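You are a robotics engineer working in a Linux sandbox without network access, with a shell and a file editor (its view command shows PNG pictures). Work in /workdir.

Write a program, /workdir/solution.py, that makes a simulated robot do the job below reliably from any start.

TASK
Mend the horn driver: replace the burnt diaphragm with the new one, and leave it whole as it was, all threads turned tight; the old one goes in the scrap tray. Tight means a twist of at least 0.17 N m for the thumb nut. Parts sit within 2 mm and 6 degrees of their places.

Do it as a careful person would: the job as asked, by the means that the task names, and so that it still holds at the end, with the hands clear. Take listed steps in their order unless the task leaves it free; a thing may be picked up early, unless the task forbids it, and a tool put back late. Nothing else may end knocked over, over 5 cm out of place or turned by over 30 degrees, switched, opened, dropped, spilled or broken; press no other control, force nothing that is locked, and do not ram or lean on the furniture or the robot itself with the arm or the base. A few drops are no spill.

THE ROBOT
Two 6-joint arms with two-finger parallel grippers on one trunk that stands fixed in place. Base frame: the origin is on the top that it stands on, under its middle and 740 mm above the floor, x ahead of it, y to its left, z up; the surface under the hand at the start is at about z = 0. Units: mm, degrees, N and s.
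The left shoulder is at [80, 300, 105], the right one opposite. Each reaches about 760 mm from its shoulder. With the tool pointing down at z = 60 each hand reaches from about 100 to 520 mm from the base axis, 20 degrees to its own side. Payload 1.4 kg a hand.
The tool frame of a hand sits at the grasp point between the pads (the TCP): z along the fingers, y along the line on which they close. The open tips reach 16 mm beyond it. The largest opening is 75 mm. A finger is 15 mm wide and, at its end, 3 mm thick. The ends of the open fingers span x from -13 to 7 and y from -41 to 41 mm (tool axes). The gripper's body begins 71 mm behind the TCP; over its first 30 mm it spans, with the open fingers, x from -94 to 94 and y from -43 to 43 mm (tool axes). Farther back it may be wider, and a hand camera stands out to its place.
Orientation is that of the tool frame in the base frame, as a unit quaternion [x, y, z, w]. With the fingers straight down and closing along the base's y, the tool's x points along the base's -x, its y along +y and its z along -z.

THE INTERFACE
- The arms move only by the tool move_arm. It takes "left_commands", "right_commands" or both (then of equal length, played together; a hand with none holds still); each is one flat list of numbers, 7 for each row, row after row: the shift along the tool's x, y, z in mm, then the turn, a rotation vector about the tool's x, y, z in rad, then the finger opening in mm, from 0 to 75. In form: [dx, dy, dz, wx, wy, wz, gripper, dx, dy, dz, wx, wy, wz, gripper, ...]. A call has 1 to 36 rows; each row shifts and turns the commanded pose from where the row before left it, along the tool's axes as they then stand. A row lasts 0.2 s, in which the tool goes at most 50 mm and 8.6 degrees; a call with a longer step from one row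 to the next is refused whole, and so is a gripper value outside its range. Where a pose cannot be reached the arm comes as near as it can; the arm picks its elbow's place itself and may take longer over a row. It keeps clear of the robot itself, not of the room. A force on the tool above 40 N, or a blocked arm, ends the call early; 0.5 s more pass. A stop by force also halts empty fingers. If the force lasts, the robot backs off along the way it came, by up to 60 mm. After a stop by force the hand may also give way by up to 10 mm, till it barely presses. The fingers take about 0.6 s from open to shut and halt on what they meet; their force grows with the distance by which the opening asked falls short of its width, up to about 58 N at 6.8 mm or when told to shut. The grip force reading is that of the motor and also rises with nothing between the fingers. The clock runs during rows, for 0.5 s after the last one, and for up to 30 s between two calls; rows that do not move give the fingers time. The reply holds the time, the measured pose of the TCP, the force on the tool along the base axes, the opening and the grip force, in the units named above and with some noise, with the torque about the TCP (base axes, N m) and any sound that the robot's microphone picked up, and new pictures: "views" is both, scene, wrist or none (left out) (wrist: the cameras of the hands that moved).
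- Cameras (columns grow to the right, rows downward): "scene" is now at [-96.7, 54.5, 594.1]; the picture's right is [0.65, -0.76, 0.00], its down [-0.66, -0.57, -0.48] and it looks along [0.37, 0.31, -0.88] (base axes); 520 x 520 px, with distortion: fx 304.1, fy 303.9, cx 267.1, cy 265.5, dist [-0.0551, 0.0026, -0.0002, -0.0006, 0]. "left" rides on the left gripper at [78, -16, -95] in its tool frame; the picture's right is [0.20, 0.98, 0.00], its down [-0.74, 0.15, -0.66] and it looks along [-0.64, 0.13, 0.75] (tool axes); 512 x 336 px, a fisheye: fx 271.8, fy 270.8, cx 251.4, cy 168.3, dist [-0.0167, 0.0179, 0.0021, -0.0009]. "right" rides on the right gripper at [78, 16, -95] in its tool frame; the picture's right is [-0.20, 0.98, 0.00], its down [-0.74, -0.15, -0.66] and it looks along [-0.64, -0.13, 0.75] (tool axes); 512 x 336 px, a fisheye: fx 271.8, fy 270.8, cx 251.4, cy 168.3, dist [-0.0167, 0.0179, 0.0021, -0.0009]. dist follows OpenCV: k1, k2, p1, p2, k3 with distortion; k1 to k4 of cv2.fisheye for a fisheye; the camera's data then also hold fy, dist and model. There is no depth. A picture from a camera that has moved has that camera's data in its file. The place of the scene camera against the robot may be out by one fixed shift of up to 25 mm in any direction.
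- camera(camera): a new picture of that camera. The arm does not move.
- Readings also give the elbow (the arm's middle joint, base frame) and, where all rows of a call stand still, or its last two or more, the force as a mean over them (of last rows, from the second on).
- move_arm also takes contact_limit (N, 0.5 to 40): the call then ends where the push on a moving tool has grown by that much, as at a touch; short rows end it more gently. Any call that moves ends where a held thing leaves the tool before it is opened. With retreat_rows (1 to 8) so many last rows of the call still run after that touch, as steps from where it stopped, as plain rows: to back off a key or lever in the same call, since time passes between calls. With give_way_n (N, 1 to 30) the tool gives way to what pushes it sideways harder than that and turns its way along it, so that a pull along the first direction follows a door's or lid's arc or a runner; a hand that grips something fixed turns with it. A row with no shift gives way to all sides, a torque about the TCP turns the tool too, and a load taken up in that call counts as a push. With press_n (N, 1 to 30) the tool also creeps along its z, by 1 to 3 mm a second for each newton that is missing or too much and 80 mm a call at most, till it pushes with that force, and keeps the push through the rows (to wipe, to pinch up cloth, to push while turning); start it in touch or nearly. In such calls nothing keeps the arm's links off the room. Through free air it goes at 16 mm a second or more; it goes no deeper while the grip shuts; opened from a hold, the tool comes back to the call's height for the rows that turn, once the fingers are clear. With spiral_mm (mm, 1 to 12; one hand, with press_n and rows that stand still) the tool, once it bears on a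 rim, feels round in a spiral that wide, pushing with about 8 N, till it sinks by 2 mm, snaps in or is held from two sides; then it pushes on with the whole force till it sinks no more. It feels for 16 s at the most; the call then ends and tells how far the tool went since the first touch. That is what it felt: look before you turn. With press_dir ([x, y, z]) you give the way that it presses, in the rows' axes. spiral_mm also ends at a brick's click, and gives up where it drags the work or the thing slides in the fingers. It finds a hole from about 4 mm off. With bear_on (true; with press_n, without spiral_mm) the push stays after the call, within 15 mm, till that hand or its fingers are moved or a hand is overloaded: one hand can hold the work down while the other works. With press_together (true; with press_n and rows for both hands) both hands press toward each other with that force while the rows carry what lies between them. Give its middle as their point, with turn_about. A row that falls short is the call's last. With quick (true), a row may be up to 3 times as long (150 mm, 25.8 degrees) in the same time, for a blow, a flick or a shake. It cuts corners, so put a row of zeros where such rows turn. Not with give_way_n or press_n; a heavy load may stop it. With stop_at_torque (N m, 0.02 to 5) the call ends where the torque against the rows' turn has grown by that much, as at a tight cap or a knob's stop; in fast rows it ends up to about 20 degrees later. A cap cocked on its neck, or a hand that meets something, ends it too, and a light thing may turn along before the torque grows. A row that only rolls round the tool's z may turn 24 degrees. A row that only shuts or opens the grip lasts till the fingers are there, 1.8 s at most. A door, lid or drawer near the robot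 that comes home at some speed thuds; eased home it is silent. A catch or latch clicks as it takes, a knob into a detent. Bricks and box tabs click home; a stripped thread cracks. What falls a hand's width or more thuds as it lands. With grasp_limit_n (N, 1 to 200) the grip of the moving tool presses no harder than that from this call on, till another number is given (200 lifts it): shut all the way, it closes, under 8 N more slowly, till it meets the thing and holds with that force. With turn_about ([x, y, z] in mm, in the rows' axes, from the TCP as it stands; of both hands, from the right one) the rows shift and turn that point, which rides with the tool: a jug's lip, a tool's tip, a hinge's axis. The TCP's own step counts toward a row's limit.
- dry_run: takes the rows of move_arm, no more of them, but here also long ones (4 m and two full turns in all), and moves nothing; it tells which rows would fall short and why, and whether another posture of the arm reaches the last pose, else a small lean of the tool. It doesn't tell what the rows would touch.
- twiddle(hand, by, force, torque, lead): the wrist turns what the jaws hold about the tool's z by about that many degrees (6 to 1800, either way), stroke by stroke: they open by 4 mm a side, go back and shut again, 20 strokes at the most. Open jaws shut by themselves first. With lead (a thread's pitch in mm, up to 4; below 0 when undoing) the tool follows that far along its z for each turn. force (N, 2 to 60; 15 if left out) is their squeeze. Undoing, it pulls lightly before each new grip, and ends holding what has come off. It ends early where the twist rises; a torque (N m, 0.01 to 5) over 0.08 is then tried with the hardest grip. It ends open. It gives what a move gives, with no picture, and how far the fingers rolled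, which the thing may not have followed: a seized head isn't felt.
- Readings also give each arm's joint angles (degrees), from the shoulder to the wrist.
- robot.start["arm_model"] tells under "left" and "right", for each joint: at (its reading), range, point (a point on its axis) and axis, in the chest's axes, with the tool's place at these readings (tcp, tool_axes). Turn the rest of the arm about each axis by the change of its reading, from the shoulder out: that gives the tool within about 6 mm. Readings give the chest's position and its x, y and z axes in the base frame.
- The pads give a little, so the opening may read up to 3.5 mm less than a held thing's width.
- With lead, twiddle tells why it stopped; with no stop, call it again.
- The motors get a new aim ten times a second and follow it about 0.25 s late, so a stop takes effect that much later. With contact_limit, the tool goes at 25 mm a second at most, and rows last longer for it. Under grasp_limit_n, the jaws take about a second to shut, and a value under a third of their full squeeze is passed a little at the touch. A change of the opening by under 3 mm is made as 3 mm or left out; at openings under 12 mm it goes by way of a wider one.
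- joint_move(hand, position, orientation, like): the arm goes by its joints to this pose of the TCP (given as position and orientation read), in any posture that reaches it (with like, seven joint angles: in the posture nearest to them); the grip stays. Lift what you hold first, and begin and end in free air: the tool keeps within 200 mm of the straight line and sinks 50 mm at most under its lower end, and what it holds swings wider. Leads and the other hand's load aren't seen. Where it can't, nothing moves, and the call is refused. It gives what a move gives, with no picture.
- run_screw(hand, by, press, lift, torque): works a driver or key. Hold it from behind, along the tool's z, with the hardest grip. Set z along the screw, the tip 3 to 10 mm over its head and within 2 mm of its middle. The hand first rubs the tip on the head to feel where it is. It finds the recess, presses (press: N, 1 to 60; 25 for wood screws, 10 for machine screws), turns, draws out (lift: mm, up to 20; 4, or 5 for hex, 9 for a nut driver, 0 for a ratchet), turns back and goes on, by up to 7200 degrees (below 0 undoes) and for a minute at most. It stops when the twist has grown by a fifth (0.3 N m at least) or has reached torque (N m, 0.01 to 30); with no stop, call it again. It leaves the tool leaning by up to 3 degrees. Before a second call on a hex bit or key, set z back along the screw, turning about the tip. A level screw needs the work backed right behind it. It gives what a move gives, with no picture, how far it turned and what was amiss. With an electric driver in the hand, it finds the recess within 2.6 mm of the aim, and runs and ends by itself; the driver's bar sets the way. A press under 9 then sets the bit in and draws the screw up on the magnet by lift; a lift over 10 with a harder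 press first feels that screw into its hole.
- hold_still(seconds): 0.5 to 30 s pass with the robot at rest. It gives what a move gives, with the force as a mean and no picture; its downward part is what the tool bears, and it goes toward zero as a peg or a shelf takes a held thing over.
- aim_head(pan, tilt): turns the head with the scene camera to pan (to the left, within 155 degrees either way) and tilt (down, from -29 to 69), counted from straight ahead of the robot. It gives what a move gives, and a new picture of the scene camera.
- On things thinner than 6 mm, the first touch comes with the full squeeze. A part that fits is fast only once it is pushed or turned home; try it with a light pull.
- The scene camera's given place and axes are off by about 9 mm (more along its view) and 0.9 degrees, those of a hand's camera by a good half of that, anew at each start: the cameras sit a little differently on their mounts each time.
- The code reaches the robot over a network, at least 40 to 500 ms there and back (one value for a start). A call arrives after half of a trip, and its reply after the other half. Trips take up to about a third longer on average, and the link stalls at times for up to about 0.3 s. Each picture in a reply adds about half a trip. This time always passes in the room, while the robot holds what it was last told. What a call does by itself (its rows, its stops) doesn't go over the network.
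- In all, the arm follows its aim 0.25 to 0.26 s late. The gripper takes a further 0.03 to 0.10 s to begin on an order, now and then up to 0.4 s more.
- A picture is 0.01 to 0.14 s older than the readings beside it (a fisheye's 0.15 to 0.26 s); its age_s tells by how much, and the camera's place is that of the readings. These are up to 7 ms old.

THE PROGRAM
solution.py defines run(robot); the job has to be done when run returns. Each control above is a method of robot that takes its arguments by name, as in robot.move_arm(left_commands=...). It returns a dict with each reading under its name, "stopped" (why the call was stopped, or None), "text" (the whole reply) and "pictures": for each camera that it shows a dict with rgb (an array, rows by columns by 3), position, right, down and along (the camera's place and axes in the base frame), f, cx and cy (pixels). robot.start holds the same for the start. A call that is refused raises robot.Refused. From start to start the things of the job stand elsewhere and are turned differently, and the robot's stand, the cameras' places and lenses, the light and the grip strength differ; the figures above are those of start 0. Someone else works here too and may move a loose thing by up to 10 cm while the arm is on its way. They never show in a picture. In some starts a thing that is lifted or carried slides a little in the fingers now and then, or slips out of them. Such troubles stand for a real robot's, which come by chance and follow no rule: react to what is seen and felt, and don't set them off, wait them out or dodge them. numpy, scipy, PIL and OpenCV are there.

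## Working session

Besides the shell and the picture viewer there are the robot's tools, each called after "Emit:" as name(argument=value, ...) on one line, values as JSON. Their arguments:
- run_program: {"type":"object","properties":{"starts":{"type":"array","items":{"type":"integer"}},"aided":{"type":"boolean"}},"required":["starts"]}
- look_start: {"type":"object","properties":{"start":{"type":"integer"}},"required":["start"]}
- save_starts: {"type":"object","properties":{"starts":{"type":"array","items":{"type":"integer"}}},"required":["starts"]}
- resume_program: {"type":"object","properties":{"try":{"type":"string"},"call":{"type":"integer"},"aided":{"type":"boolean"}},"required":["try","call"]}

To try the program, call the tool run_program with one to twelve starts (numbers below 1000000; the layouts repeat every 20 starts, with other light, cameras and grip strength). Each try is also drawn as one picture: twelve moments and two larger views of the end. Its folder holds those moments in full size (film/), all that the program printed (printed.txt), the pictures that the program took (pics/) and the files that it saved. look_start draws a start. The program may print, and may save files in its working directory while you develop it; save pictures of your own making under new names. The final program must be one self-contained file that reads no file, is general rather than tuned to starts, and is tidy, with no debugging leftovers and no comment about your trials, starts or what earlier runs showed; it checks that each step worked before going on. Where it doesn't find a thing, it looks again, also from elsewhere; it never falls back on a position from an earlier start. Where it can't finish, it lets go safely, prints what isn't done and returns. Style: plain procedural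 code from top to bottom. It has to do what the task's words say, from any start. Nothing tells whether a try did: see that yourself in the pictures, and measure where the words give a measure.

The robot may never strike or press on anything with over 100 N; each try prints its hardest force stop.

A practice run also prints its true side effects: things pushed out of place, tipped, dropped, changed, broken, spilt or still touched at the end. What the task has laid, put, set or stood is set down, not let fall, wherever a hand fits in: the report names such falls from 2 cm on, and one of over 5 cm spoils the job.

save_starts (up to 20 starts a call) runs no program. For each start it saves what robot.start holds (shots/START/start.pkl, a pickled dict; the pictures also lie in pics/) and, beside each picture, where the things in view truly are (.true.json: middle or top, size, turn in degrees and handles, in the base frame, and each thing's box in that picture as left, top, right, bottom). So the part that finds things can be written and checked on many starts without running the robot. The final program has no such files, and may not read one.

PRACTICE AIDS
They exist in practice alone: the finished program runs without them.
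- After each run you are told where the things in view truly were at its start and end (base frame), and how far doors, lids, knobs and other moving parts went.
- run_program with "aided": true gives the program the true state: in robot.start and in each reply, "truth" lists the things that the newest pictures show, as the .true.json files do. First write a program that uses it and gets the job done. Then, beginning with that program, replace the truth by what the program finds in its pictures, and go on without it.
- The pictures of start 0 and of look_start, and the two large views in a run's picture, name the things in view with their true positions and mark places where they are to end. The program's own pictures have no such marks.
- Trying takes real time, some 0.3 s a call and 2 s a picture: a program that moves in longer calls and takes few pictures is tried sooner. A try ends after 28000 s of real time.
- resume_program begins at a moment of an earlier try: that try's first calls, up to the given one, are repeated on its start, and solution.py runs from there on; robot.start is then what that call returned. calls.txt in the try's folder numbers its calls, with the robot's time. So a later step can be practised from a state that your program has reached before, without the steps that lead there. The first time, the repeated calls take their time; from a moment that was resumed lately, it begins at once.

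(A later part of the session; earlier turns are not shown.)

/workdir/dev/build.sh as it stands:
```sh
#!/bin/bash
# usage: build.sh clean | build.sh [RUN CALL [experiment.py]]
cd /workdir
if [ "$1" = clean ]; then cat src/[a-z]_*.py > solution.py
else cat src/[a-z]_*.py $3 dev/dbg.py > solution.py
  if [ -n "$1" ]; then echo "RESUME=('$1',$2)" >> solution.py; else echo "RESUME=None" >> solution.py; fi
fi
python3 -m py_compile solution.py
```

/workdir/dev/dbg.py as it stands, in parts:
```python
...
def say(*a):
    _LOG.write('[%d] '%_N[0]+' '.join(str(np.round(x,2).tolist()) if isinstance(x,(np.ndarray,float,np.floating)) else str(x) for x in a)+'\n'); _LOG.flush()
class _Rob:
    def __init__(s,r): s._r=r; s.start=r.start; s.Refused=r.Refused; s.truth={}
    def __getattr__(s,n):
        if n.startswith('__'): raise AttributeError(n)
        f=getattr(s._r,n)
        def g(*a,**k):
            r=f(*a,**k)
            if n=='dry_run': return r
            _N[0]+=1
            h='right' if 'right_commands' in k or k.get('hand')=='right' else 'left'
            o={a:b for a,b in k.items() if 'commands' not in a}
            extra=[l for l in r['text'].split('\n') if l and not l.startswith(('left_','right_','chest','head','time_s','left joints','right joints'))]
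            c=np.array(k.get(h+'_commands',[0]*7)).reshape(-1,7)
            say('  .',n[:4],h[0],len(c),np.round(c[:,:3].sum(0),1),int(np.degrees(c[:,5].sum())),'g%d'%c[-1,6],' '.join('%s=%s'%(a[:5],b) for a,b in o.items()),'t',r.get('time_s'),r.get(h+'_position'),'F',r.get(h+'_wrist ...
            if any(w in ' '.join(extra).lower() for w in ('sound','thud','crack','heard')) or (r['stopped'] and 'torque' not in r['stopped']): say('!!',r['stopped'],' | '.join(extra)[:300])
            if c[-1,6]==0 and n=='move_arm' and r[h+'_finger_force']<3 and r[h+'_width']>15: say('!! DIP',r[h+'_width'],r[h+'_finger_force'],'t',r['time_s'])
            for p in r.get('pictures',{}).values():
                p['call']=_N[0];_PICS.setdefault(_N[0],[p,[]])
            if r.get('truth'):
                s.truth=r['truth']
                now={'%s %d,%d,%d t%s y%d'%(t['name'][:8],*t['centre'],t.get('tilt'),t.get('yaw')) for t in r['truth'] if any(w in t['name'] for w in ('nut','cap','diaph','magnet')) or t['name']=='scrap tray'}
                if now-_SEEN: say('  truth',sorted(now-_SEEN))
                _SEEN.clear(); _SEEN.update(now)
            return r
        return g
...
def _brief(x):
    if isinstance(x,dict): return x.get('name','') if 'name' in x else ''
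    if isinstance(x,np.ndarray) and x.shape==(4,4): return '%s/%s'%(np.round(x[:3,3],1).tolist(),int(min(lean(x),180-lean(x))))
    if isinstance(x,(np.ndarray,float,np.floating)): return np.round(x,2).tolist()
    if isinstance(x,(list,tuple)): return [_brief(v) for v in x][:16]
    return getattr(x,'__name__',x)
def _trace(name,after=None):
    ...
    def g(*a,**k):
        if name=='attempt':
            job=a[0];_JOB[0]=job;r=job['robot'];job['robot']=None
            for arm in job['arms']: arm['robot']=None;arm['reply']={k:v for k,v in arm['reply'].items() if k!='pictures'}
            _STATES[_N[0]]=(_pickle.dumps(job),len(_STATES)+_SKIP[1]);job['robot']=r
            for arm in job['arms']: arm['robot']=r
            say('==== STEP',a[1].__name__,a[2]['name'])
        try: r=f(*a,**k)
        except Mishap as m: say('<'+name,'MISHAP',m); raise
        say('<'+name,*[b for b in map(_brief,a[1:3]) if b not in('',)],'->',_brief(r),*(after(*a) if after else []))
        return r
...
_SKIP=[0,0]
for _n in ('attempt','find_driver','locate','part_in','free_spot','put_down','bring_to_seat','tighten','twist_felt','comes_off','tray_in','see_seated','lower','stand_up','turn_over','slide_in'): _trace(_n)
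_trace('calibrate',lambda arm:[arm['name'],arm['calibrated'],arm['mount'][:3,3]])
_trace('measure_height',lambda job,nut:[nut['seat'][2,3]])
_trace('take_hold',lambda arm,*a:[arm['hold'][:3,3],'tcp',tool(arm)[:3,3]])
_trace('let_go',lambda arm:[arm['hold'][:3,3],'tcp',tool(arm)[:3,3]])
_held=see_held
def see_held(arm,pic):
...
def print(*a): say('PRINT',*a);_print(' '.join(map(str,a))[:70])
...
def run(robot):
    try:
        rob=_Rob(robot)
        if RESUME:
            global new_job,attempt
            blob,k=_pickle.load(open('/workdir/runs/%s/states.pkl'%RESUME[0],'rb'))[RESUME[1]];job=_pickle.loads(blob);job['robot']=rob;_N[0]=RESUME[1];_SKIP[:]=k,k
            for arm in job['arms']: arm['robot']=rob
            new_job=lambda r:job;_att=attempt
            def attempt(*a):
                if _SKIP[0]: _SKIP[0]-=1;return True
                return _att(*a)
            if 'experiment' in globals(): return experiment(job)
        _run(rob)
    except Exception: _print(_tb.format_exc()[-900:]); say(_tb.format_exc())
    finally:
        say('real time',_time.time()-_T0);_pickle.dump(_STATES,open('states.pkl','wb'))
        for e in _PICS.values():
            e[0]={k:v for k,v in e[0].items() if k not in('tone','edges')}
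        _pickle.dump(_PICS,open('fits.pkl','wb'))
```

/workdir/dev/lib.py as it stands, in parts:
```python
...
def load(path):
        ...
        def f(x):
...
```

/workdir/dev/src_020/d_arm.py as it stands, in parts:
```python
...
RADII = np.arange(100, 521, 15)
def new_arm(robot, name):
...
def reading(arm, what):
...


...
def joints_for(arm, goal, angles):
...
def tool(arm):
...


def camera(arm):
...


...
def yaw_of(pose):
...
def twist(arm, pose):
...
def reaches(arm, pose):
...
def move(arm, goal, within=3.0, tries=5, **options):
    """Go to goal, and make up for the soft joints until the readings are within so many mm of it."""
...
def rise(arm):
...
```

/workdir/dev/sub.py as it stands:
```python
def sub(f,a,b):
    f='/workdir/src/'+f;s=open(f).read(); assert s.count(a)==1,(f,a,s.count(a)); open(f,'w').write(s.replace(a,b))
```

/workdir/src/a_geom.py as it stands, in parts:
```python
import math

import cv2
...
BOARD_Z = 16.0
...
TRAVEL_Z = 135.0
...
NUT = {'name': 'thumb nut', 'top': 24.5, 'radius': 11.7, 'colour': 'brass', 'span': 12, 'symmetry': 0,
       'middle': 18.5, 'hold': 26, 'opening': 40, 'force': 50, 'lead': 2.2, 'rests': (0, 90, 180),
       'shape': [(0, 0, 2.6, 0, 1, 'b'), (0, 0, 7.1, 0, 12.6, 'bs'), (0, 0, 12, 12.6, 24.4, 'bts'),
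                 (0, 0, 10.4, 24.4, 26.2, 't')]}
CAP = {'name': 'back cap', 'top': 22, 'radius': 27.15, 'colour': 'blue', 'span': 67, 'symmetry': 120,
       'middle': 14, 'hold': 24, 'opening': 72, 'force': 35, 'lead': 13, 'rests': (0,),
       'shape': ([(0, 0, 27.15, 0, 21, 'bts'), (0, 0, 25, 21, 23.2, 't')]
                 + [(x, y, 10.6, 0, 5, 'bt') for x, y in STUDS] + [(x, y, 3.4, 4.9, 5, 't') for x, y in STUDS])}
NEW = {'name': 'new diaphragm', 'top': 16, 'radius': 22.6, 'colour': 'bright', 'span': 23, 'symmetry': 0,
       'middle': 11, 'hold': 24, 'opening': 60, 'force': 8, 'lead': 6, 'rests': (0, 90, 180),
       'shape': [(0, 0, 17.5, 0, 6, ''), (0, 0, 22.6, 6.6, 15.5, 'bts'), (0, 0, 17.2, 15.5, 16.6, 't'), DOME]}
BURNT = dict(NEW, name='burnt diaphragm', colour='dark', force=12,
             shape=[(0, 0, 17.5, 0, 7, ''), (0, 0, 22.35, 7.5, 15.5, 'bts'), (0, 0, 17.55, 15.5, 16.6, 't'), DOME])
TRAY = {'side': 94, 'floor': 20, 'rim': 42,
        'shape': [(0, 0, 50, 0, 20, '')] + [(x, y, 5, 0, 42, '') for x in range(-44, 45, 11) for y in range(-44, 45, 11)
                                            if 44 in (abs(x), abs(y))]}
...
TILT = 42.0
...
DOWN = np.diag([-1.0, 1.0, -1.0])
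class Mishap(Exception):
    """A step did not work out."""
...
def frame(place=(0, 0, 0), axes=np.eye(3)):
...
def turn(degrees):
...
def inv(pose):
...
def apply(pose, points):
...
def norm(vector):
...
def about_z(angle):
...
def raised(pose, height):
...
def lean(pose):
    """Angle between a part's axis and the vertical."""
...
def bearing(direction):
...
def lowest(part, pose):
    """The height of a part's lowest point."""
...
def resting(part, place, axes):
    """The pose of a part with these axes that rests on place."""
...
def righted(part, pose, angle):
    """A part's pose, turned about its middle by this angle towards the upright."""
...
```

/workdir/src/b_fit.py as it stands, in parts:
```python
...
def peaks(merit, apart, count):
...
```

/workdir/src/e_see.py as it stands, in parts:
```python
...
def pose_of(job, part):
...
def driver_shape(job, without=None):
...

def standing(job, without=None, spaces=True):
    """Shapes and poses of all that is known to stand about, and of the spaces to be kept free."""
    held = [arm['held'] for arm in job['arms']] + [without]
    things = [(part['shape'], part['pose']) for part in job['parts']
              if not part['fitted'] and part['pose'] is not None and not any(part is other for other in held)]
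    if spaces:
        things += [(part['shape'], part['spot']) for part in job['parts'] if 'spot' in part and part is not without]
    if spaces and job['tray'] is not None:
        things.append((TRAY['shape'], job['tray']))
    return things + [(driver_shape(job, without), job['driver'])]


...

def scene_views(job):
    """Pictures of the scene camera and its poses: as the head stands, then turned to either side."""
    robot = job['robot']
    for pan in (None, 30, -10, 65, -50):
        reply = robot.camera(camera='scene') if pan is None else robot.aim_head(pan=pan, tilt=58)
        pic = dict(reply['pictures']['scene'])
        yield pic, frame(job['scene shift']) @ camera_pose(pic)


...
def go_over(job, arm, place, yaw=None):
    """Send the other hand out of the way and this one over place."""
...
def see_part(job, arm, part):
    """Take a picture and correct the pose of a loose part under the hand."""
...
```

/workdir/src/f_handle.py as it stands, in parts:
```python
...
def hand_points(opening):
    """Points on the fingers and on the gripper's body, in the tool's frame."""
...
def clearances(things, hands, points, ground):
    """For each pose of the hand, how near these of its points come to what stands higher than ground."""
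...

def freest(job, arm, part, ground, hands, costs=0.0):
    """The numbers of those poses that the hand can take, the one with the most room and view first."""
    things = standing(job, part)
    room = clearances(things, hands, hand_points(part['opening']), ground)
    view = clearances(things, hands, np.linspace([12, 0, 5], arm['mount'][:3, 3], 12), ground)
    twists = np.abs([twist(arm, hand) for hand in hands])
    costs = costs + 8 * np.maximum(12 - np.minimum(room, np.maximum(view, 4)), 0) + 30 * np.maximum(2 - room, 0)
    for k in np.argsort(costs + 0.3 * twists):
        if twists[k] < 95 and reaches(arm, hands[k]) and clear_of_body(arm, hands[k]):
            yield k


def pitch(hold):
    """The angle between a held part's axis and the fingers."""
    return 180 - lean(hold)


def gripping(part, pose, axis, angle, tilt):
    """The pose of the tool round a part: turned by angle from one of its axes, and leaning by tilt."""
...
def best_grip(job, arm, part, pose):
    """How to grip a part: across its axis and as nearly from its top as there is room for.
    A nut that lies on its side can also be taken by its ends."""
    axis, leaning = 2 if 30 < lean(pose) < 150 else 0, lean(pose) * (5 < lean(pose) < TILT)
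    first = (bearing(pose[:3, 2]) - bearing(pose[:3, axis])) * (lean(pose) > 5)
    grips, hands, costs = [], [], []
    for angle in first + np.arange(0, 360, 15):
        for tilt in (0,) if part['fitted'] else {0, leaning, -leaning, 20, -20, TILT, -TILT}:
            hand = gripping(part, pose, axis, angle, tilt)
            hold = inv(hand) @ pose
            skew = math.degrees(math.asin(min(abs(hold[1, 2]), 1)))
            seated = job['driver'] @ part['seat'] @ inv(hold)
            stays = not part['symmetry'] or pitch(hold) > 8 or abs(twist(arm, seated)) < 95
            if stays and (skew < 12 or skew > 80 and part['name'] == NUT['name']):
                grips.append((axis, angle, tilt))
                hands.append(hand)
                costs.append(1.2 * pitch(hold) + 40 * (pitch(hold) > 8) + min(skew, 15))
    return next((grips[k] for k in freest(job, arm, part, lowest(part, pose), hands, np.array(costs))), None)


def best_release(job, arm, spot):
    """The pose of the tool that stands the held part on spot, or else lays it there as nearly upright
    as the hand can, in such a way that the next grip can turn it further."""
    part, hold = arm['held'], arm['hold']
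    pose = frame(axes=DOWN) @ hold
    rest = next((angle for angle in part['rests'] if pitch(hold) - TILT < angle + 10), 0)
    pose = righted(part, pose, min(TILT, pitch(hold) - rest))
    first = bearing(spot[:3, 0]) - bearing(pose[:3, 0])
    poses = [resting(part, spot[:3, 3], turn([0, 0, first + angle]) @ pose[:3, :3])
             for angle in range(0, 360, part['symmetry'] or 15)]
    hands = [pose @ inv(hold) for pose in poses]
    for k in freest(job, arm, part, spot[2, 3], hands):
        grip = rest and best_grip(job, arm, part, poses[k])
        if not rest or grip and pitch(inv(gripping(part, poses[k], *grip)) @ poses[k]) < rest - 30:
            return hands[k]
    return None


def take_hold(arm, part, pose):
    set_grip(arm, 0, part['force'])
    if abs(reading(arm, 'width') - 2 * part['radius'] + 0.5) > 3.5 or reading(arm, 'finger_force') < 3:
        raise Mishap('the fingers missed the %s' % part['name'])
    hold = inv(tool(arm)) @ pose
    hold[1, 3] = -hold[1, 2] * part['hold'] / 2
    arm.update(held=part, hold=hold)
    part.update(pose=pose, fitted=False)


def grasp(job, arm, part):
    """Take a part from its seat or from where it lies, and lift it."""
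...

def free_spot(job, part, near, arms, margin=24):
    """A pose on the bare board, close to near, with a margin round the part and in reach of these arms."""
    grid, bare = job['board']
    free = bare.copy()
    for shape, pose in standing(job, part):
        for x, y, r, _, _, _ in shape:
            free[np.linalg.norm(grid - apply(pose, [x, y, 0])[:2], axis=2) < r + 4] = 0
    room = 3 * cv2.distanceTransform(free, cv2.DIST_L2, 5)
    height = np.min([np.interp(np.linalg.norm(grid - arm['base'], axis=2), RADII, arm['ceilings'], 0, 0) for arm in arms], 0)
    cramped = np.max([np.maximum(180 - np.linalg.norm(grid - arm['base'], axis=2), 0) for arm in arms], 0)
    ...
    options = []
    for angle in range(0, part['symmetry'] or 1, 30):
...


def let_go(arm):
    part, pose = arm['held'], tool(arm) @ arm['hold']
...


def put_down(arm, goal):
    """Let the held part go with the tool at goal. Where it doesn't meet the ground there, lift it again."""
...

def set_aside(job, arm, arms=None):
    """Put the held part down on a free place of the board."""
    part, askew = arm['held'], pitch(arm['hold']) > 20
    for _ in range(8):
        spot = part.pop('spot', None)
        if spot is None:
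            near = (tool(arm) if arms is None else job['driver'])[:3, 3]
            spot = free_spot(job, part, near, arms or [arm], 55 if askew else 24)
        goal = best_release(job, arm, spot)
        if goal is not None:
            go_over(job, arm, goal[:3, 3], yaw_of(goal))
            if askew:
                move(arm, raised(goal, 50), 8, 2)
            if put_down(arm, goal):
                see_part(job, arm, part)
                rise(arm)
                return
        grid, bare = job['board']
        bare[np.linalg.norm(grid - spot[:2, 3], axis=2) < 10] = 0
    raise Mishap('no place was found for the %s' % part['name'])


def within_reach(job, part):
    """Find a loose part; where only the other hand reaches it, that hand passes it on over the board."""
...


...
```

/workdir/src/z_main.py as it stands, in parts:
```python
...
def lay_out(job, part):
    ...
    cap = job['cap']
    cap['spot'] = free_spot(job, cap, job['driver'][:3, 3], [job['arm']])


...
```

```bash
cd /workdir; cat > /tmp/p3.py <<'E'
s=open('/workdir/dev/dbg.py').read()
s=s.replace('''            r=f(*a,**k)
            if n=='dry_run': return r
''','''            cut=False
            if n=='move_arm' and _DROP['armed']:
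                key=[q for q in k if 'commands' in q][0];c=np.array(k[key]).reshape(-1,7)
                if len(c)>=4:
                    at=int(_RNG.integers(0,len(c)-1));c=np.vstack([c,c[-1:]*[0,0,0,0,0,0,1],c[-1:]*[0,0,0,0,0,0,1]])[:at+4];c[at:,6]=min(75,_DROP['armed']+7)
                    k=dict(k);k[key]=c[:36].ravel().tolist();cut=True;_DROP['armed']=0;_DROP['left']-=1
            r=f(*a,**k)
            if cut: r=dict(r,stopped='FORCED: the held thing left the tool')
            if n=='dry_run': return r
''')
s=s.replace("class _Rob:",'''_START=int((_os.getcwd().split('start')+['0'])[1] or 0) if 'start' in _os.getcwd() else 0
_RNG=np.random.default_rng(_START);_DROP={'armed':0,'left':0,'fresh':True};_LOOKS={}
def _blob(job):
    r=job['robot'];job['robot']=None
    for arm in job['arms']: arm['robot']=None;arm['reply']={k:v for k,v in arm['reply'].items() if k!='pictures'}
    b=_pickle.dumps(job);job['robot']=r
    for arm in job['arms']: arm['robot']=r
    return b
_travel=travel
def travel(arm,*a):
    if arm['held'] and _DROP['fresh'] and _START>=1000:
        _DROP['fresh']=False
        if _RNG.random()<DROPS.get(arm['held']['name'][:3],0): rise(arm);_DROP['armed']=float(reading(arm,'width'))
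    try: _travel(arm,*a)
    finally: _DROP['armed']=0
_part_in=part_in
def part_in(job,arm,part,middle,span):
    t=_time.process_time();r=_part_in(job,arm,part,middle,span)
    _LOOKS[_N[0]]=(_blob(job),arm['name'],[p is part for p in job['parts']].index(True),middle,span,job['robot'].truth,r,_time.process_time()-t)
    return r
class _Rob:''')
a=s.index("            job=a[0];_JOB[0]=job;");b=s.index("            say('==== STEP'")
s=s[:a]+"            _STATES[_N[0]]=(_blob(a[0]),len(_STATES)+_SKIP[1]);_DROP['fresh']=True\n"+s[b:]
s=s.replace("_pickle.dump(_STATES,open('states.pkl','wb'))","_pickle.dump(_STATES,open('states.pkl','wb'));_pickle.dump(_LOOKS,open('looks.pkl','wb'))")
s=s.replace("'stand_up','turn_over',","'best_release',")
s=s.replace("int(min(lean(x),180-lean(x)))","int(lean(x))")
s=s.replace("_held=see_held","_grasp=grasp\ndef grasp(job,arm,part):\n    if not part['fitted']: say('grasp',arm['name'],part['name'],_brief(part['pose']),'grip',_brief(best_grip(job,arm,part,part['pose'])))\n    _grasp(job,arm,part)\n_held=see_held")
s=s.replace("[arm['hold'][:3,3],'tcp',tool(arm)[:3,3]])\n_trace('let_go'","[arm['hold'][:3,3],'pitch',pitch(arm['hold']),'tcp',tool(arm)[:3,3]])\n_trace('let_go'")
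s+="DROPS={'thu':.6,'bac':.6,'bur':.6,'new':.6}\n"
open('/workdir/dev/dbg.py','w').write(s)
E
python3 /tmp/p3.py; dev/build.sh
cat > /tmp/t.py <<'E'
exec(open('/workdir/dev/lib.py').read())
import time,types
blob,k=pickle.load(open('/workdir/runs/020_start34/states.pkl','rb'))[sorted(pickle.load(open('/workdir/runs/020_start34/states.pkl','rb')))[1]]
job=pickle.loads(blob)
for p,d in zip(job['parts'],[NUT,NUT,NUT,CAP,BURNT,NEW]): p.update(d)
job['tray']=frame([*job['tray'][:2],0])
clear_of_body=lambda a,p:True
arm=job['arm'];nut=job['nuts'][0]
print('fitted cap',best_grip(job,arm,job['cap'],pose_of(job,job['cap'])),'burnt',best_grip(job,arm,job['burnt'],pose_of(job,job['burnt'])))
nut['fitted']=False
for place in ([213,27,16],[278,191,16],[300,-20,16],[200,105,16]):
  for L,way in ((0,0),(180,0),(90,0),(90,60),(90,120),(90,200),(90,270)):
    t=time.time()
    nut['pose']=resting(nut,np.array(place,float),turn([0,0,way])@turn([0,L,0]))
    g=best_grip(job,arm,nut,nut['pose'])
    if not g: print(place,L,way,None);continue
    h=gripping(nut,nut['pose'],*g);arm['held']=nut;arm['hold']=inv(h)@nut['pose']
    room=clearances(standing(job,nut),[h],hand_points(40),16)
    spot=free_spot(job,nut,h[:3,3],[arm],55);r=best_release(job,arm,spot)
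    print(place,L,way,np.round(g),'tw',int(twist(arm,h)),'pitch',int(pitch(arm['hold'])),'room',np.round(room),'spot',np.round(spot[:2,3]),None if r is None else (int(twist(arm,r)),int(180-lean(r)),int(lean(r@arm['hold'])),np.round(clearances(standing(job,nut),[r],hand_points(40),16))),'%.1fs'%(time.time()-t))
    arm['held']=None
E
python3 /tmp/t.py
```

```text
fitted cap (0, np.float64(300.0), 0) burnt (0, np.float64(315.0), 0)
[213, 27, 16] 0 0 [  0. 225.   0.] tw -74 pitch 0 room [6.] spot [294. -42.] (-4, 0, 0, array([14.])) 0.1s
[213, 27, 16] 180 0 [ 0. 45. 42.] tw -73 pitch 138 room [3.] spot [294. -42.] None 0.4s
[213, 27, 16] 90 0 [  2.   0. -42.] tw 61 pitch 132 room [-7.] spot [294. -42.] None 0.3s
[213, 27, 16] 90 60 [  2. 180.   0.] tw -59 pitch 89 room [-1.] spot [294. -42.] None 0.3s
[213, 27, 16] 90 120 [ 2. 90.  0.] tw -89 pitch 89 room [5.] spot [294. -42.] None 0.4s
[213, 27, 16] 90 200 [  2. 180. -42.] tw 81 pitch 47 room [-0.] spot [294. -42.] (84, 41, 5, array([2.])) 0.1s
[213, 27, 16] 90 270 [  2.  90. -42.] tw 61 pitch 89 room [-7.] spot [294. -42.] None 0.4s
[278, 191, 16] 0 0 [ 0. 15.  0.] tw 41 pitch 0 room [7.] spot [354. 210.] (32, 0, 0, array([12.])) 0.1s
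[278, 191, 16] 180 0 [  0. 165. -42.] tw 11 pitch 138 room [4.] spot [354. 210.] (-64, 41, 96, array([-24.])) 0.2s
[278, 191, 16] 90 0 [  2.   0. -20.] tw 26 pitch 109 room [5.] spot [354. 210.] (62, 19, 90, array([-5.])) 0.3s
[278, 191, 16] 90 60 [  2. 270. -20.] tw -3 pitch 89 room [-1.] spot [354. 210.] (32, 0, 90, array([11.])) 0.1s
[278, 191, 16] 90 120 [  2. 270.   0.] tw 56 pitch 89 room [4.] spot [354. 210.] (32, 0, 90, array([11.])) 0.1s
[278, 191, 16] 90 200 [  2. 180. -20.] tw 47 pitch 69 room [4.] spot [360. 204.] (-78, 19, 90, array([10.])) 0.1s
[278, 191, 16] 90 270 [  2.  90. -20.] tw 26 pitch 89 room [5.] spot [354. 210.] None 0.3s
[300, -20, 16] 0 0 [  0. 315.   0.] tw 8 pitch 0 room [10.] spot [294. -42.] (-4, 0, 0, array([14.])) 0.1s
[300, -20, 16] 180 0 [ 0. 60. 20.] tw -66 pitch 159 room [8.] spot [294. -42.] None 0.5s
[300, -20, 16] 90 0 [  2. 270.   0.] tw -36 pitch 89 room [7.] spot [294. -42.] None 0.4s
[300, -20, 16] 90 60 [  2. 180.  20.] tw -66 pitch 109 room [8.] spot [294. -42.] None 0.2s
[300, -20, 16] 90 120 [  2. 180.   0.] tw -6 pitch 89 room [7.] spot [294. -42.] None 0.3s
[300, -20, 16] 90 200 [  2. 180. -42.] tw 73 pitch 47 room [4.] spot [294. -42.] (84, 41, 5, array([2.])) 0.1s
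[300, -20, 16] 90 270 [2. 0. 0.] tw -36 pitch 89 room [7.] spot [294. -42.] None 0.4s
[200, 105, 16] 0 0 [  0. 345. -42.] tw 40 pitch 41 room [5.] spot [294. -42.] (56, 41, 0, array([14.])) 0.1s
[200, 105, 16] 180 0 [  0. 165. -42.] tw 40 pitch 138 room [5.] spot [294. -42.] None 0.2s
[200, 105, 16] 90 0 [  2.   0. -42.] tw 55 pitch 132 room [-1.] spot [294. -42.] None 0.4s
[200, 105, 16] 90 60 [  2. 270. -42.] tw 24 pitch 89 room [2.] spot [294. -42.] None 0.4s
[200, 105, 16] 90 120 [  2. 180. -42.] tw -5 pitch 48 room [-8.] spot [294. -42.] (84, 41, 5, array([2.])) 0.1s
[200, 105, 16] 90 200 [  2. 180. -42.] tw 75 pitch 47 room [-8.] spot [294. -42.] (84, 41, 5, array([2.])) 0.1s
[200, 105, 16] 90 270 [  2.  90. -42.] tw 55 pitch 89 room [-1.] spot [294. -42.] None 0.4s
```

```bash
cd /workdir; cat > /tmp/t2.py <<'E'
exec(open('/workdir/dev/lib.py').read())
import types
st=pickle.load(open('/workdir/shots/0/start.pkl','rb'));arm=new_arm(types.SimpleNamespace(start=st),'left')
print(arm['model']['range'].tolist())
for tilt in (42,-42):
  print('tilt',tilt,'twists -135..135')
  for r in (170,210,250,290,330,370,410,450,500):
    out=''
    for tw in range(-135,136,15):
        h=frame([60+r,300,36],turn([0,0,tw])@turn([0,tilt,0])@DOWN)
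        out+='.' if reaches(arm,h) else 'x'
    h=frame([60+r,300,36],turn([0,0,90])@turn([0,tilt,0])@DOWN)
    print(r,out,np.round(joints_for(arm,h,arm['model']['at'])))
E
python3 /tmp/t2.py
```

```text
[[-148.0, 173.0], [-88.0, 118.0], [0.0, 0.0], [2.0, 175.0], [-88.0, 88.0], [2.0, 178.0], [-118.0, 118.0]]
tilt 42 twists -135..135
170 ................... [-40.  12.   0. 134.  64.  59.  41.]
210 ........xxx........ [-34.  17.   0. 127.  63.  57.  47.]
250 .......xxxxx....... [-30.  22.   0. 119.  63.  55.  52.]
290 ......xxxxxxx...... [-26.  27.   0. 110.  64.  53.  56.]
330 x....xxxxxxxxx....x [-24.  34.   0. 100.  66.  52.  60.]
370 x....xxxxxxxxx....x [-21.  40.   0.  88.  70.  51.  62.]
410 x...xxxxxxxxxxx...x [-19.  48.   0.  74.  74.  51.  65.]
450 x...xxxxxxxxxxx...x [-18.  58.   0.  56.  82.  50.  67.]
500 x..xxxxxxxxxxxxx..x [-16.  74.   0.  25.  95.  50.  69.]
tilt -42 twists -135..135
170 xxxx...........xxxx [ 25.  -7.   0. 137.  71. 127. 122.]
210 xxx.............xxx [ 21.  -0.   0. 130.  68. 129. 117.]
250 xxx.............xxx [ 17.   7.   0. 122.  66. 130. 113.]
290 xxx.............xxx [ 15.  14.   0. 113.  66. 130. 110.]
330 xxx.............xxx [ 13.  22.   0. 102.  67. 131. 108.]
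370 xxx.............xxx [ 12.  30.   0.  91.  70. 131. 106.]
410 xxx.............xxx [ 11.  38.   0.  77.  74. 131. 104.]
450 xxx.............xxx [ 10.  48.   0.  60.  81. 131. 103.]
500 xxxx...........xxxx [  9.  74.   0.  10. 103. 131. 102.]
```

```bash
cd /workdir; cat > /tmp/p4.py <<'E'
exec(open('/workdir/dev/sub.py').read())
s=open('/workdir/src/e_see.py').read()
a=s.index('def standing(');b=s.index('def scene_views(')
s=s[:a]+'''def standing(job, without=None):
    """Shapes and poses of the driver and the parts that lie about."""
    held = [arm['held'] for arm in job['arms']] + [without]
    things = [(part['shape'], part['pose']) for part in job['parts']
              if not part['fitted'] and part['pose'] is not None and not any(part is other for other in held)]
    return things + [(driver_shape(job, without), job['driver'])]


def obstacles(job, without):
    return standing(job, without) + ([] if job['tray'] is None else [(TRAY['shape'], job['tray'])])


def covers_of(job, part, view):
    """What may hide a loose part from a camera."""
    return [(shape, inv(view) @ pose) for shape, pose in standing(job, part)]


'''+s[b:]
open('/workdir/src/e_see.py','w').write(s)
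s=open('/workdir/src/f_handle.py').read()
a=s.index('def freest(');b=s.index('def pitch(')
s=s[:a]+'''def freest(job, arm, part, ground, hands, needed, costs=0.0):
    """The numbers of those poses that the hand can take with the room needed, the freest first."""
    things = obstacles(job, part)
    room = clearances(things, hands, hand_points(part['opening']), ground)
    view = clearances(things, hands, np.linspace([12, 0, 5], arm['mount'][:3, 3], 12), ground)
    twists = np.abs([twist(arm, hand) for hand in hands])
    costs = costs + 8 * np.maximum(12 - np.minimum(room, np.maximum(view, 4)), 0) + 30 * np.maximum(2 - room, 0)
    for k in np.argsort(costs + 0.3 * twists):
        if room[k] > needed and twists[k] < 100 and reaches(arm, hands[k]) and clear_of_body(arm, hands[k]):
            yield k


'''+s[b:]
a=s.index('def free_spot(');b=s.index('def let_go(')
s=s[:a]+'''def free_spots(job, part, near, arms):
    """Poses on the bare board with room for the part and in reach of these arms, those close to near first."""
    grid, bare = job['board']
    free = bare.copy()
    kept = [(other['shape'], other['spot']) for other in job['parts'] if 'spot' in other and other is not part]
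    for shape, pose in obstacles(job, part) + kept:
        for x, y, r, _, _, _ in shape:
            free[np.linalg.norm(grid - apply(pose, [x, y, 0])[:2], axis=2) < r + 4] = 0
    room = 3 * cv2.distanceTransform(free, cv2.DIST_L2, 5)
    away = np.array([np.linalg.norm(grid - arm['base'], axis=2) for arm in arms])
    height = np.min([np.interp(radii, RADII, arm['ceilings'], 0, 0) for radii, arm in zip(away, arms)], 0)
    cost = np.linalg.norm(grid - near[:2], axis=2) + TRAVEL_Z - height + 3 * np.maximum(180 - away.min(0), 0)
    options = []
    for angle in range(0, part['symmetry'] or 1, 30):
        spare = room - part['radius'] - 24
        for x, y, r, _, _, _ in part['shape']:
            u, v = np.round(apply(about_z(angle), [x, y, 0])[:2] / 3).astype(int)
            spare = np.minimum(spare, np.roll(room, (-v, -u), (0, 1)) - r - 12)
        merit = 8 * np.minimum(spare, 0) - cost - 1e4 * ((height < 85) | (spare < -14))
        options += [(value, angle, cell) for cell, value in peaks(merit, 8, 30) if value > -1e4]
    return [frame([*grid[cell], BOARD_Z]) @ about_z(angle) for _, angle, cell in sorted(options, reverse=True)]


'''+s[b:]
a=s.index('def set_aside(');b=s.index('def within_reach(')
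s=s[:a]+'''def set_aside(job, arm, arms=None):
    """Put the held part down on a free place of the board."""
    part, misses = arm['held'], 0
    spots = free_spots(job, part, (tool(arm) if arms is None else job['driver'])[:3, 3], arms or [arm])
    part.pop('spot', None)
    for spot in spots:
        goal = best_release(job, arm, spot)
        if goal is None or misses > 3:
            continue
        go_over(job, arm, goal[:3, 3], yaw_of(goal))
        if lean(goal) < 170:
            move(arm, raised(goal, 50), 8, 2)
        if put_down(arm, goal):
            see_part(job, arm, part)
            rise(arm)
            return
        misses += 1
        grid, bare = job['board']
        bare[np.linalg.norm(grid - spot[:2, 3], axis=2) < 10] = 0
    raise Mishap('no place was found for the %s' % part['name'])


'''+s[b:]
open('/workdir/src/f_handle.py','w').write(s)
sub('f_handle.py',"lowest(part, pose), hands, np.array(costs))","lowest(part, pose), hands, -10, np.array(costs))")
sub('f_handle.py',"for k in freest(job, arm, part, spot[2, 3], hands):","for k in freest(job, arm, part, spot[2, 3], hands, 6 if pitch(hold) > 10 else 0):")
sub('z_main.py',"""    cap['spot'] = free_spot(job, cap, job['driver'][:3, 3], [job['arm']])
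""","""    for spot in free_spots(job, cap, job['driver'][:3, 3], [job['arm']])[:1]:
        cap['spot'] = spot
""")
E
python3 /tmp/p4.py; sed -i "s/spot=free_spot(job,nut,h\[:3,3\],\[arm\],55);r=best_release(job,arm,spot)/n,spot,r=next(((i,sp,r) for i,sp in enumerate(free_spots(job,nut,h[:3,3],[arm])) for r in [best_release(job,arm,sp)] if r is not None),(-1,np.eye(4),None))/; s/'spot',np.round/'spot',n,np.round/; s/standing(job,nut)/obstacles(job,nut)/g" /tmp/t.py; python3 /tmp/t.py
```

```text
fitted cap (0, np.float64(300.0), 0) burnt (0, np.float64(315.0), 0)
[213, 27, 16] 0 0 [  0. 225.   0.] tw -74 pitch 0 room [6.] spot 0 [222.  -9.] (-27, 0, 0, array([14.])) 0.1s
[213, 27, 16] 180 0 [ 0. 45. 42.] tw -73 pitch 138 room [3.] spot 6 [273. -54.] (-98, 42, 96, array([9.])) 0.4s
[213, 27, 16] 90 0 [  2.   0. -42.] tw 61 pitch 132 room [-7.] spot 5 [381.  39.] (-81, 42, 90, array([10.])) 0.4s
[213, 27, 16] 90 60 [  2. 180.   0.] tw -59 pitch 89 room [-1.] spot 1 [276. -30.] (56, 0, 90, array([7.])) 0.3s
[213, 27, 16] 90 120 [ 2. 90.  0.] tw -89 pitch 89 room [5.] spot 0 [222.  -9.] (-27, 0, 90, array([13.])) 0.1s
[213, 27, 16] 90 200 [2. 0. 0.] tw -99 pitch 89 room [2.] spot 3 [300. -33.] (-80, 0, 90, array([7.])) 0.6s
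[213, 27, 16] 90 270 [  2.  90. -42.] tw 61 pitch 89 room [-7.] spot 0 [222.  -9.] (-27, 0, 90, array([13.])) 0.1s
[278, 191, 16] 0 0 [ 0. 15.  0.] tw 41 pitch 0 room [7.] spot 0 [354. 210.] (2, 0, 0, array([34.])) 0.1s
[278, 191, 16] 180 0 [  0. 165. -42.] tw 11 pitch 138 room [4.] spot -1 [0. 0.] None 0.7s
[278, 191, 16] 90 0 [  2.   0. -20.] tw 26 pitch 109 room [5.] spot 1 [384.  45.] (-82, 19, 90, array([7.])) 0.3s
[278, 191, 16] 90 60 [  2. 270. -20.] tw -3 pitch 89 room [-1.] spot 0 [354. 210.] (2, 0, 90, array([34.])) 0.1s
[278, 191, 16] 90 120 [  2. 270.   0.] tw 56 pitch 89 room [4.] spot 0 [354. 210.] (2, 0, 90, array([34.])) 0.1s
[278, 191, 16] 90 200 [  2. 180. -20.] tw 47 pitch 69 room [4.] spot 0 [360. 204.] (-78, 19, 90, array([22.])) 0.2s
[278, 191, 16] 90 270 [  2.  90. -20.] tw 26 pitch 89 room [5.] spot 1 [384.  45.] (8, 0, 90, array([7.])) 0.4s
[300, -20, 16] 0 0 [  0. 315.   0.] tw 8 pitch 0 room [10.] spot 0 [297. -30.] (-5, 0, 0, array([14.])) 0.2s
[300, -20, 16] 180 0 [ 0. 60. 20.] tw -66 pitch 159 room [8.] spot 2 [270. -27.] (-77, 20, 179, array([7.])) 0.7s
[300, -20, 16] 90 0 [  2. 270.   0.] tw -36 pitch 89 room [7.] spot 6 [381.  39.] (-5, 0, 90, array([8.])) 1.2s
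[300, -20, 16] 90 60 [  2. 180.  20.] tw -66 pitch 109 room [8.] spot 1 [318. -24.] (-97, 20, 90, array([10.])) 0.3s
[300, -20, 16] 90 120 [  2. 180.   0.] tw -6 pitch 89 room [7.] spot 0 [297. -30.] (54, 0, 90, array([8.])) 0.2s
[300, -20, 16] 90 200 [  2. 180. -42.] tw 73 pitch 47 room [4.] spot 6 [381.  39.] (83, 41, 5, array([14.])) 0.3s
[300, -20, 16] 90 270 [2. 0. 0.] tw -36 pitch 89 room [7.] spot 1 [273. -27.] (-93, 0, 90, array([7.])) 0.4s
[200, 105, 16] 0 0 [  0. 345. -42.] tw 40 pitch 41 room [5.] spot 0 [222.  -9.] (63, 41, 0, array([9.])) 0.1s
[200, 105, 16] 180 0 [  0. 165. -42.] tw 40 pitch 138 room [5.] spot -1 [0. 0.] None 0.7s
[200, 105, 16] 90 0 [  2.   0. -42.] tw 55 pitch 132 room [-1.] spot 4 [381.  39.] (-81, 42, 90, array([10.])) 0.3s
[200, 105, 16] 90 60 [  2. 270. -42.] tw 24 pitch 89 room [2.] spot 4 [384.  45.] (-6, 0, 90, array([9.])) 0.7s
[200, 105, 16] 90 120 [  2. 180. -42.] tw -5 pitch 48 room [-8.] spot 4 [384.  45.] (82, 41, 5, array([15.])) 0.2s
[200, 105, 16] 90 200 [  2. 180. -42.] tw 75 pitch 47 room [-8.] spot 4 [381.  39.] (83, 41, 5, array([14.])) 0.2s
[200, 105, 16] 90 270 [  2.  90. -42.] tw 55 pitch 89 room [-1.] spot 0 [222.  -9.] (-27, 0, 90, array([13.])) 0.1s
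```

```bash
cd /workdir; cat > /tmp/p5.py <<'E'
exec(open('/workdir/dev/sub.py').read())
sub('f_handle.py',"costs.append(1.2 * pitch(hold) + 40 * (pitch(hold) > 8) + min(skew, 15))",
"costs.append(70 * sum(pitch(hold) > limit for limit in (8, 52, 142)) + 0.3 * abs(tilt) + min(skew, 15))")
s=open('/workdir/src/f_handle.py').read()
a=s.index('def best_release(');b=s.index('def take_hold(')
s=s[:a]+'''def best_release(job, arm, spot, tilt=TILT):
    """The pose of the tool, leaning by tilt at most, that puts the held part on spot as nearly upright
    as it can. A part that stays on its side or head is laid so that the next grip can turn it."""
    part, hold = arm['held'], arm['hold']
    rest = next((angle for angle in part['rests'] if pitch(hold) - tilt < angle + 10), 0)
    pose = righted(part, frame(axes=DOWN) @ hold, np.clip(pitch(hold) - rest, -tilt, tilt))
    first = bearing(spot[:3, 0]) - bearing(pose[:3, 0])
    poses = [resting(part, spot[:3, 3], turn([0, 0, first + angle]) @ pose[:3, :3])
             for angle in range(0, 360, part['symmetry'] or 15)]
    hands = [pose @ inv(hold) for pose in poses]
    for k in freest(job, arm, part, spot[2, 3], hands, 4 if pitch(hold) > 10 else 0):
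        if not rest or not tilt or rest < lean(part['pose']) - 45:
            return hands[k]
        grip = best_grip(job, arm, part, poses[k])
        if grip and pitch(inv(gripping(part, poses[k], *grip)) @ poses[k]) < rest - 35:
            return hands[k]
    return None


'''+s[b:]
open('/workdir/src/f_handle.py','w').write(s)
sub('f_handle.py','''    for spot in spots:
        goal = best_release(job, arm, spot)
        if goal is None or misses > 3:
            continue
''','''    for tilt, spot in itertools.product((TILT, 0), spots):
        goal = best_release(job, arm, spot, tilt) if misses < 4 else None
        if goal is None:
            continue
''')
sub('a_geom.py','import math\n','import itertools\nimport math\n')
E
python3 /tmp/p5.py; python3 /tmp/t.py | cut -c1-150 | grep -v "\] 0 0"; dev/build.sh; python3 dev/lint.py
```

```text
fitted cap (0, np.float64(300.0), 0) burnt (0, np.float64(315.0), 0)
[213, 27, 16] 180 0 [ 0. 45. 42.] tw -73 pitch 138 room [3.] spot 0 [222.  -9.] (57, 41, 96, array([10.])) 0.1s
[213, 27, 16] 90 0 [  2.   0. -42.] tw 61 pitch 132 room [-7.] spot 5 [381.  39.] (-81, 42, 90, array([10.])) 0.5s
[213, 27, 16] 90 60 [  2. 180.   0.] tw -59 pitch 89 room [-1.] spot 1 [276. -30.] (56, 0, 90, array([7.])) 0.3s
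[213, 27, 16] 90 120 [ 2. 90.  0.] tw -89 pitch 89 room [5.] spot 0 [222.  -9.] (-27, 0, 90, array([13.])) 0.1s
[213, 27, 16] 90 200 [2. 0. 0.] tw -99 pitch 89 room [2.] spot 0 [222.  -9.] (-87, 0, 90, array([4.])) 0.2s
[213, 27, 16] 90 270 [  2.  90. -42.] tw 61 pitch 89 room [-7.] spot 0 [222.  -9.] (-27, 0, 90, array([13.])) 0.1s
[278, 191, 16] 180 0 [  0. 165. -42.] tw 11 pitch 138 room [4.] spot 0 [354. 210.] (66, 41, 96, array([26.])) 0.1s
[278, 191, 16] 90 0 [  2.   0. -20.] tw 26 pitch 109 room [5.] spot 1 [384.  45.] (98, 19, 90, array([5.])) 0.4s
[278, 191, 16] 90 60 [  2. 270. -20.] tw -3 pitch 89 room [-1.] spot 0 [354. 210.] (2, 0, 90, array([34.])) 0.1s
[278, 191, 16] 90 120 [  2. 270.   0.] tw 56 pitch 89 room [4.] spot 0 [354. 210.] (2, 0, 90, array([34.])) 0.1s
[278, 191, 16] 90 200 [  2. 180.   0.] tw 46 pitch 89 room [7.] spot 0 [354. 210.] (-57, 0, 90, array([13.])) 0.2s
[278, 191, 16] 90 270 [  2.  90. -20.] tw 26 pitch 89 room [5.] spot 2 [222.  -9.] (-27, 0, 90, array([13.])) 0.7s
[300, -20, 16] 180 0 [   0. -135.  -42.] tw 98 pitch 138 room [5.] spot 5 [339.  -6.] (85, 41, 96, array([5.])) 0.3s
[300, -20, 16] 90 0 [  2. 270.   0.] tw -36 pitch 89 room [7.] spot 6 [381.  39.] (-5, 0, 90, array([8.])) 1.2s
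[300, -20, 16] 90 60 [  2. 180.  20.] tw -66 pitch 109 room [8.] spot 1 [318. -24.] (-97, 20, 90, array([10.])) 0.3s
[300, -20, 16] 90 120 [  2. 180.   0.] tw -6 pitch 89 room [7.] spot 0 [297. -30.] (54, 0, 90, array([8.])) 0.3s
[300, -20, 16] 90 200 [  2. 180. -42.] tw 73 pitch 47 room [4.] spot 1 [315. -27.] (-97, 41, 5, array([4.])) 0.2s
[300, -20, 16] 90 270 [2. 0. 0.] tw -36 pitch 89 room [7.] spot 0 [297. -30.] (-80, 0, 90, array([7.])) 0.3s
[200, 105, 16] 180 0 [  0. 165. -42.] tw 40 pitch 138 room [5.] spot 0 [222.  -9.] (-94, 41, 96, array([6.])) 0.1s
[200, 105, 16] 90 0 [  2.   0. -42.] tw 55 pitch 132 room [-1.] spot 4 [381.  39.] (-81, 42, 90, array([10.])) 0.4s
[200, 105, 16] 90 60 [  2. 270. -42.] tw 24 pitch 89 room [2.] spot 4 [384.  45.] (-6, 0, 90, array([9.])) 1.0s
[200, 105, 16] 90 120 [  2. 180. -42.] tw -5 pitch 48 room [-8.] spot 4 [384.  45.] (82, 41, 5, array([15.])) 0.2s
[200, 105, 16] 90 200 [  2. 180. -42.] tw 75 pitch 47 room [-8.] spot 4 [381.  39.] (83, 41, 5, array([14.])) 0.2s
[200, 105, 16] 90 270 [  2.  90. -42.] tw 55 pitch 89 room [-1.] spot 0 [222.  -9.] (-27, 0, 90, array([13.])) 0.2s
unused [] long []
```

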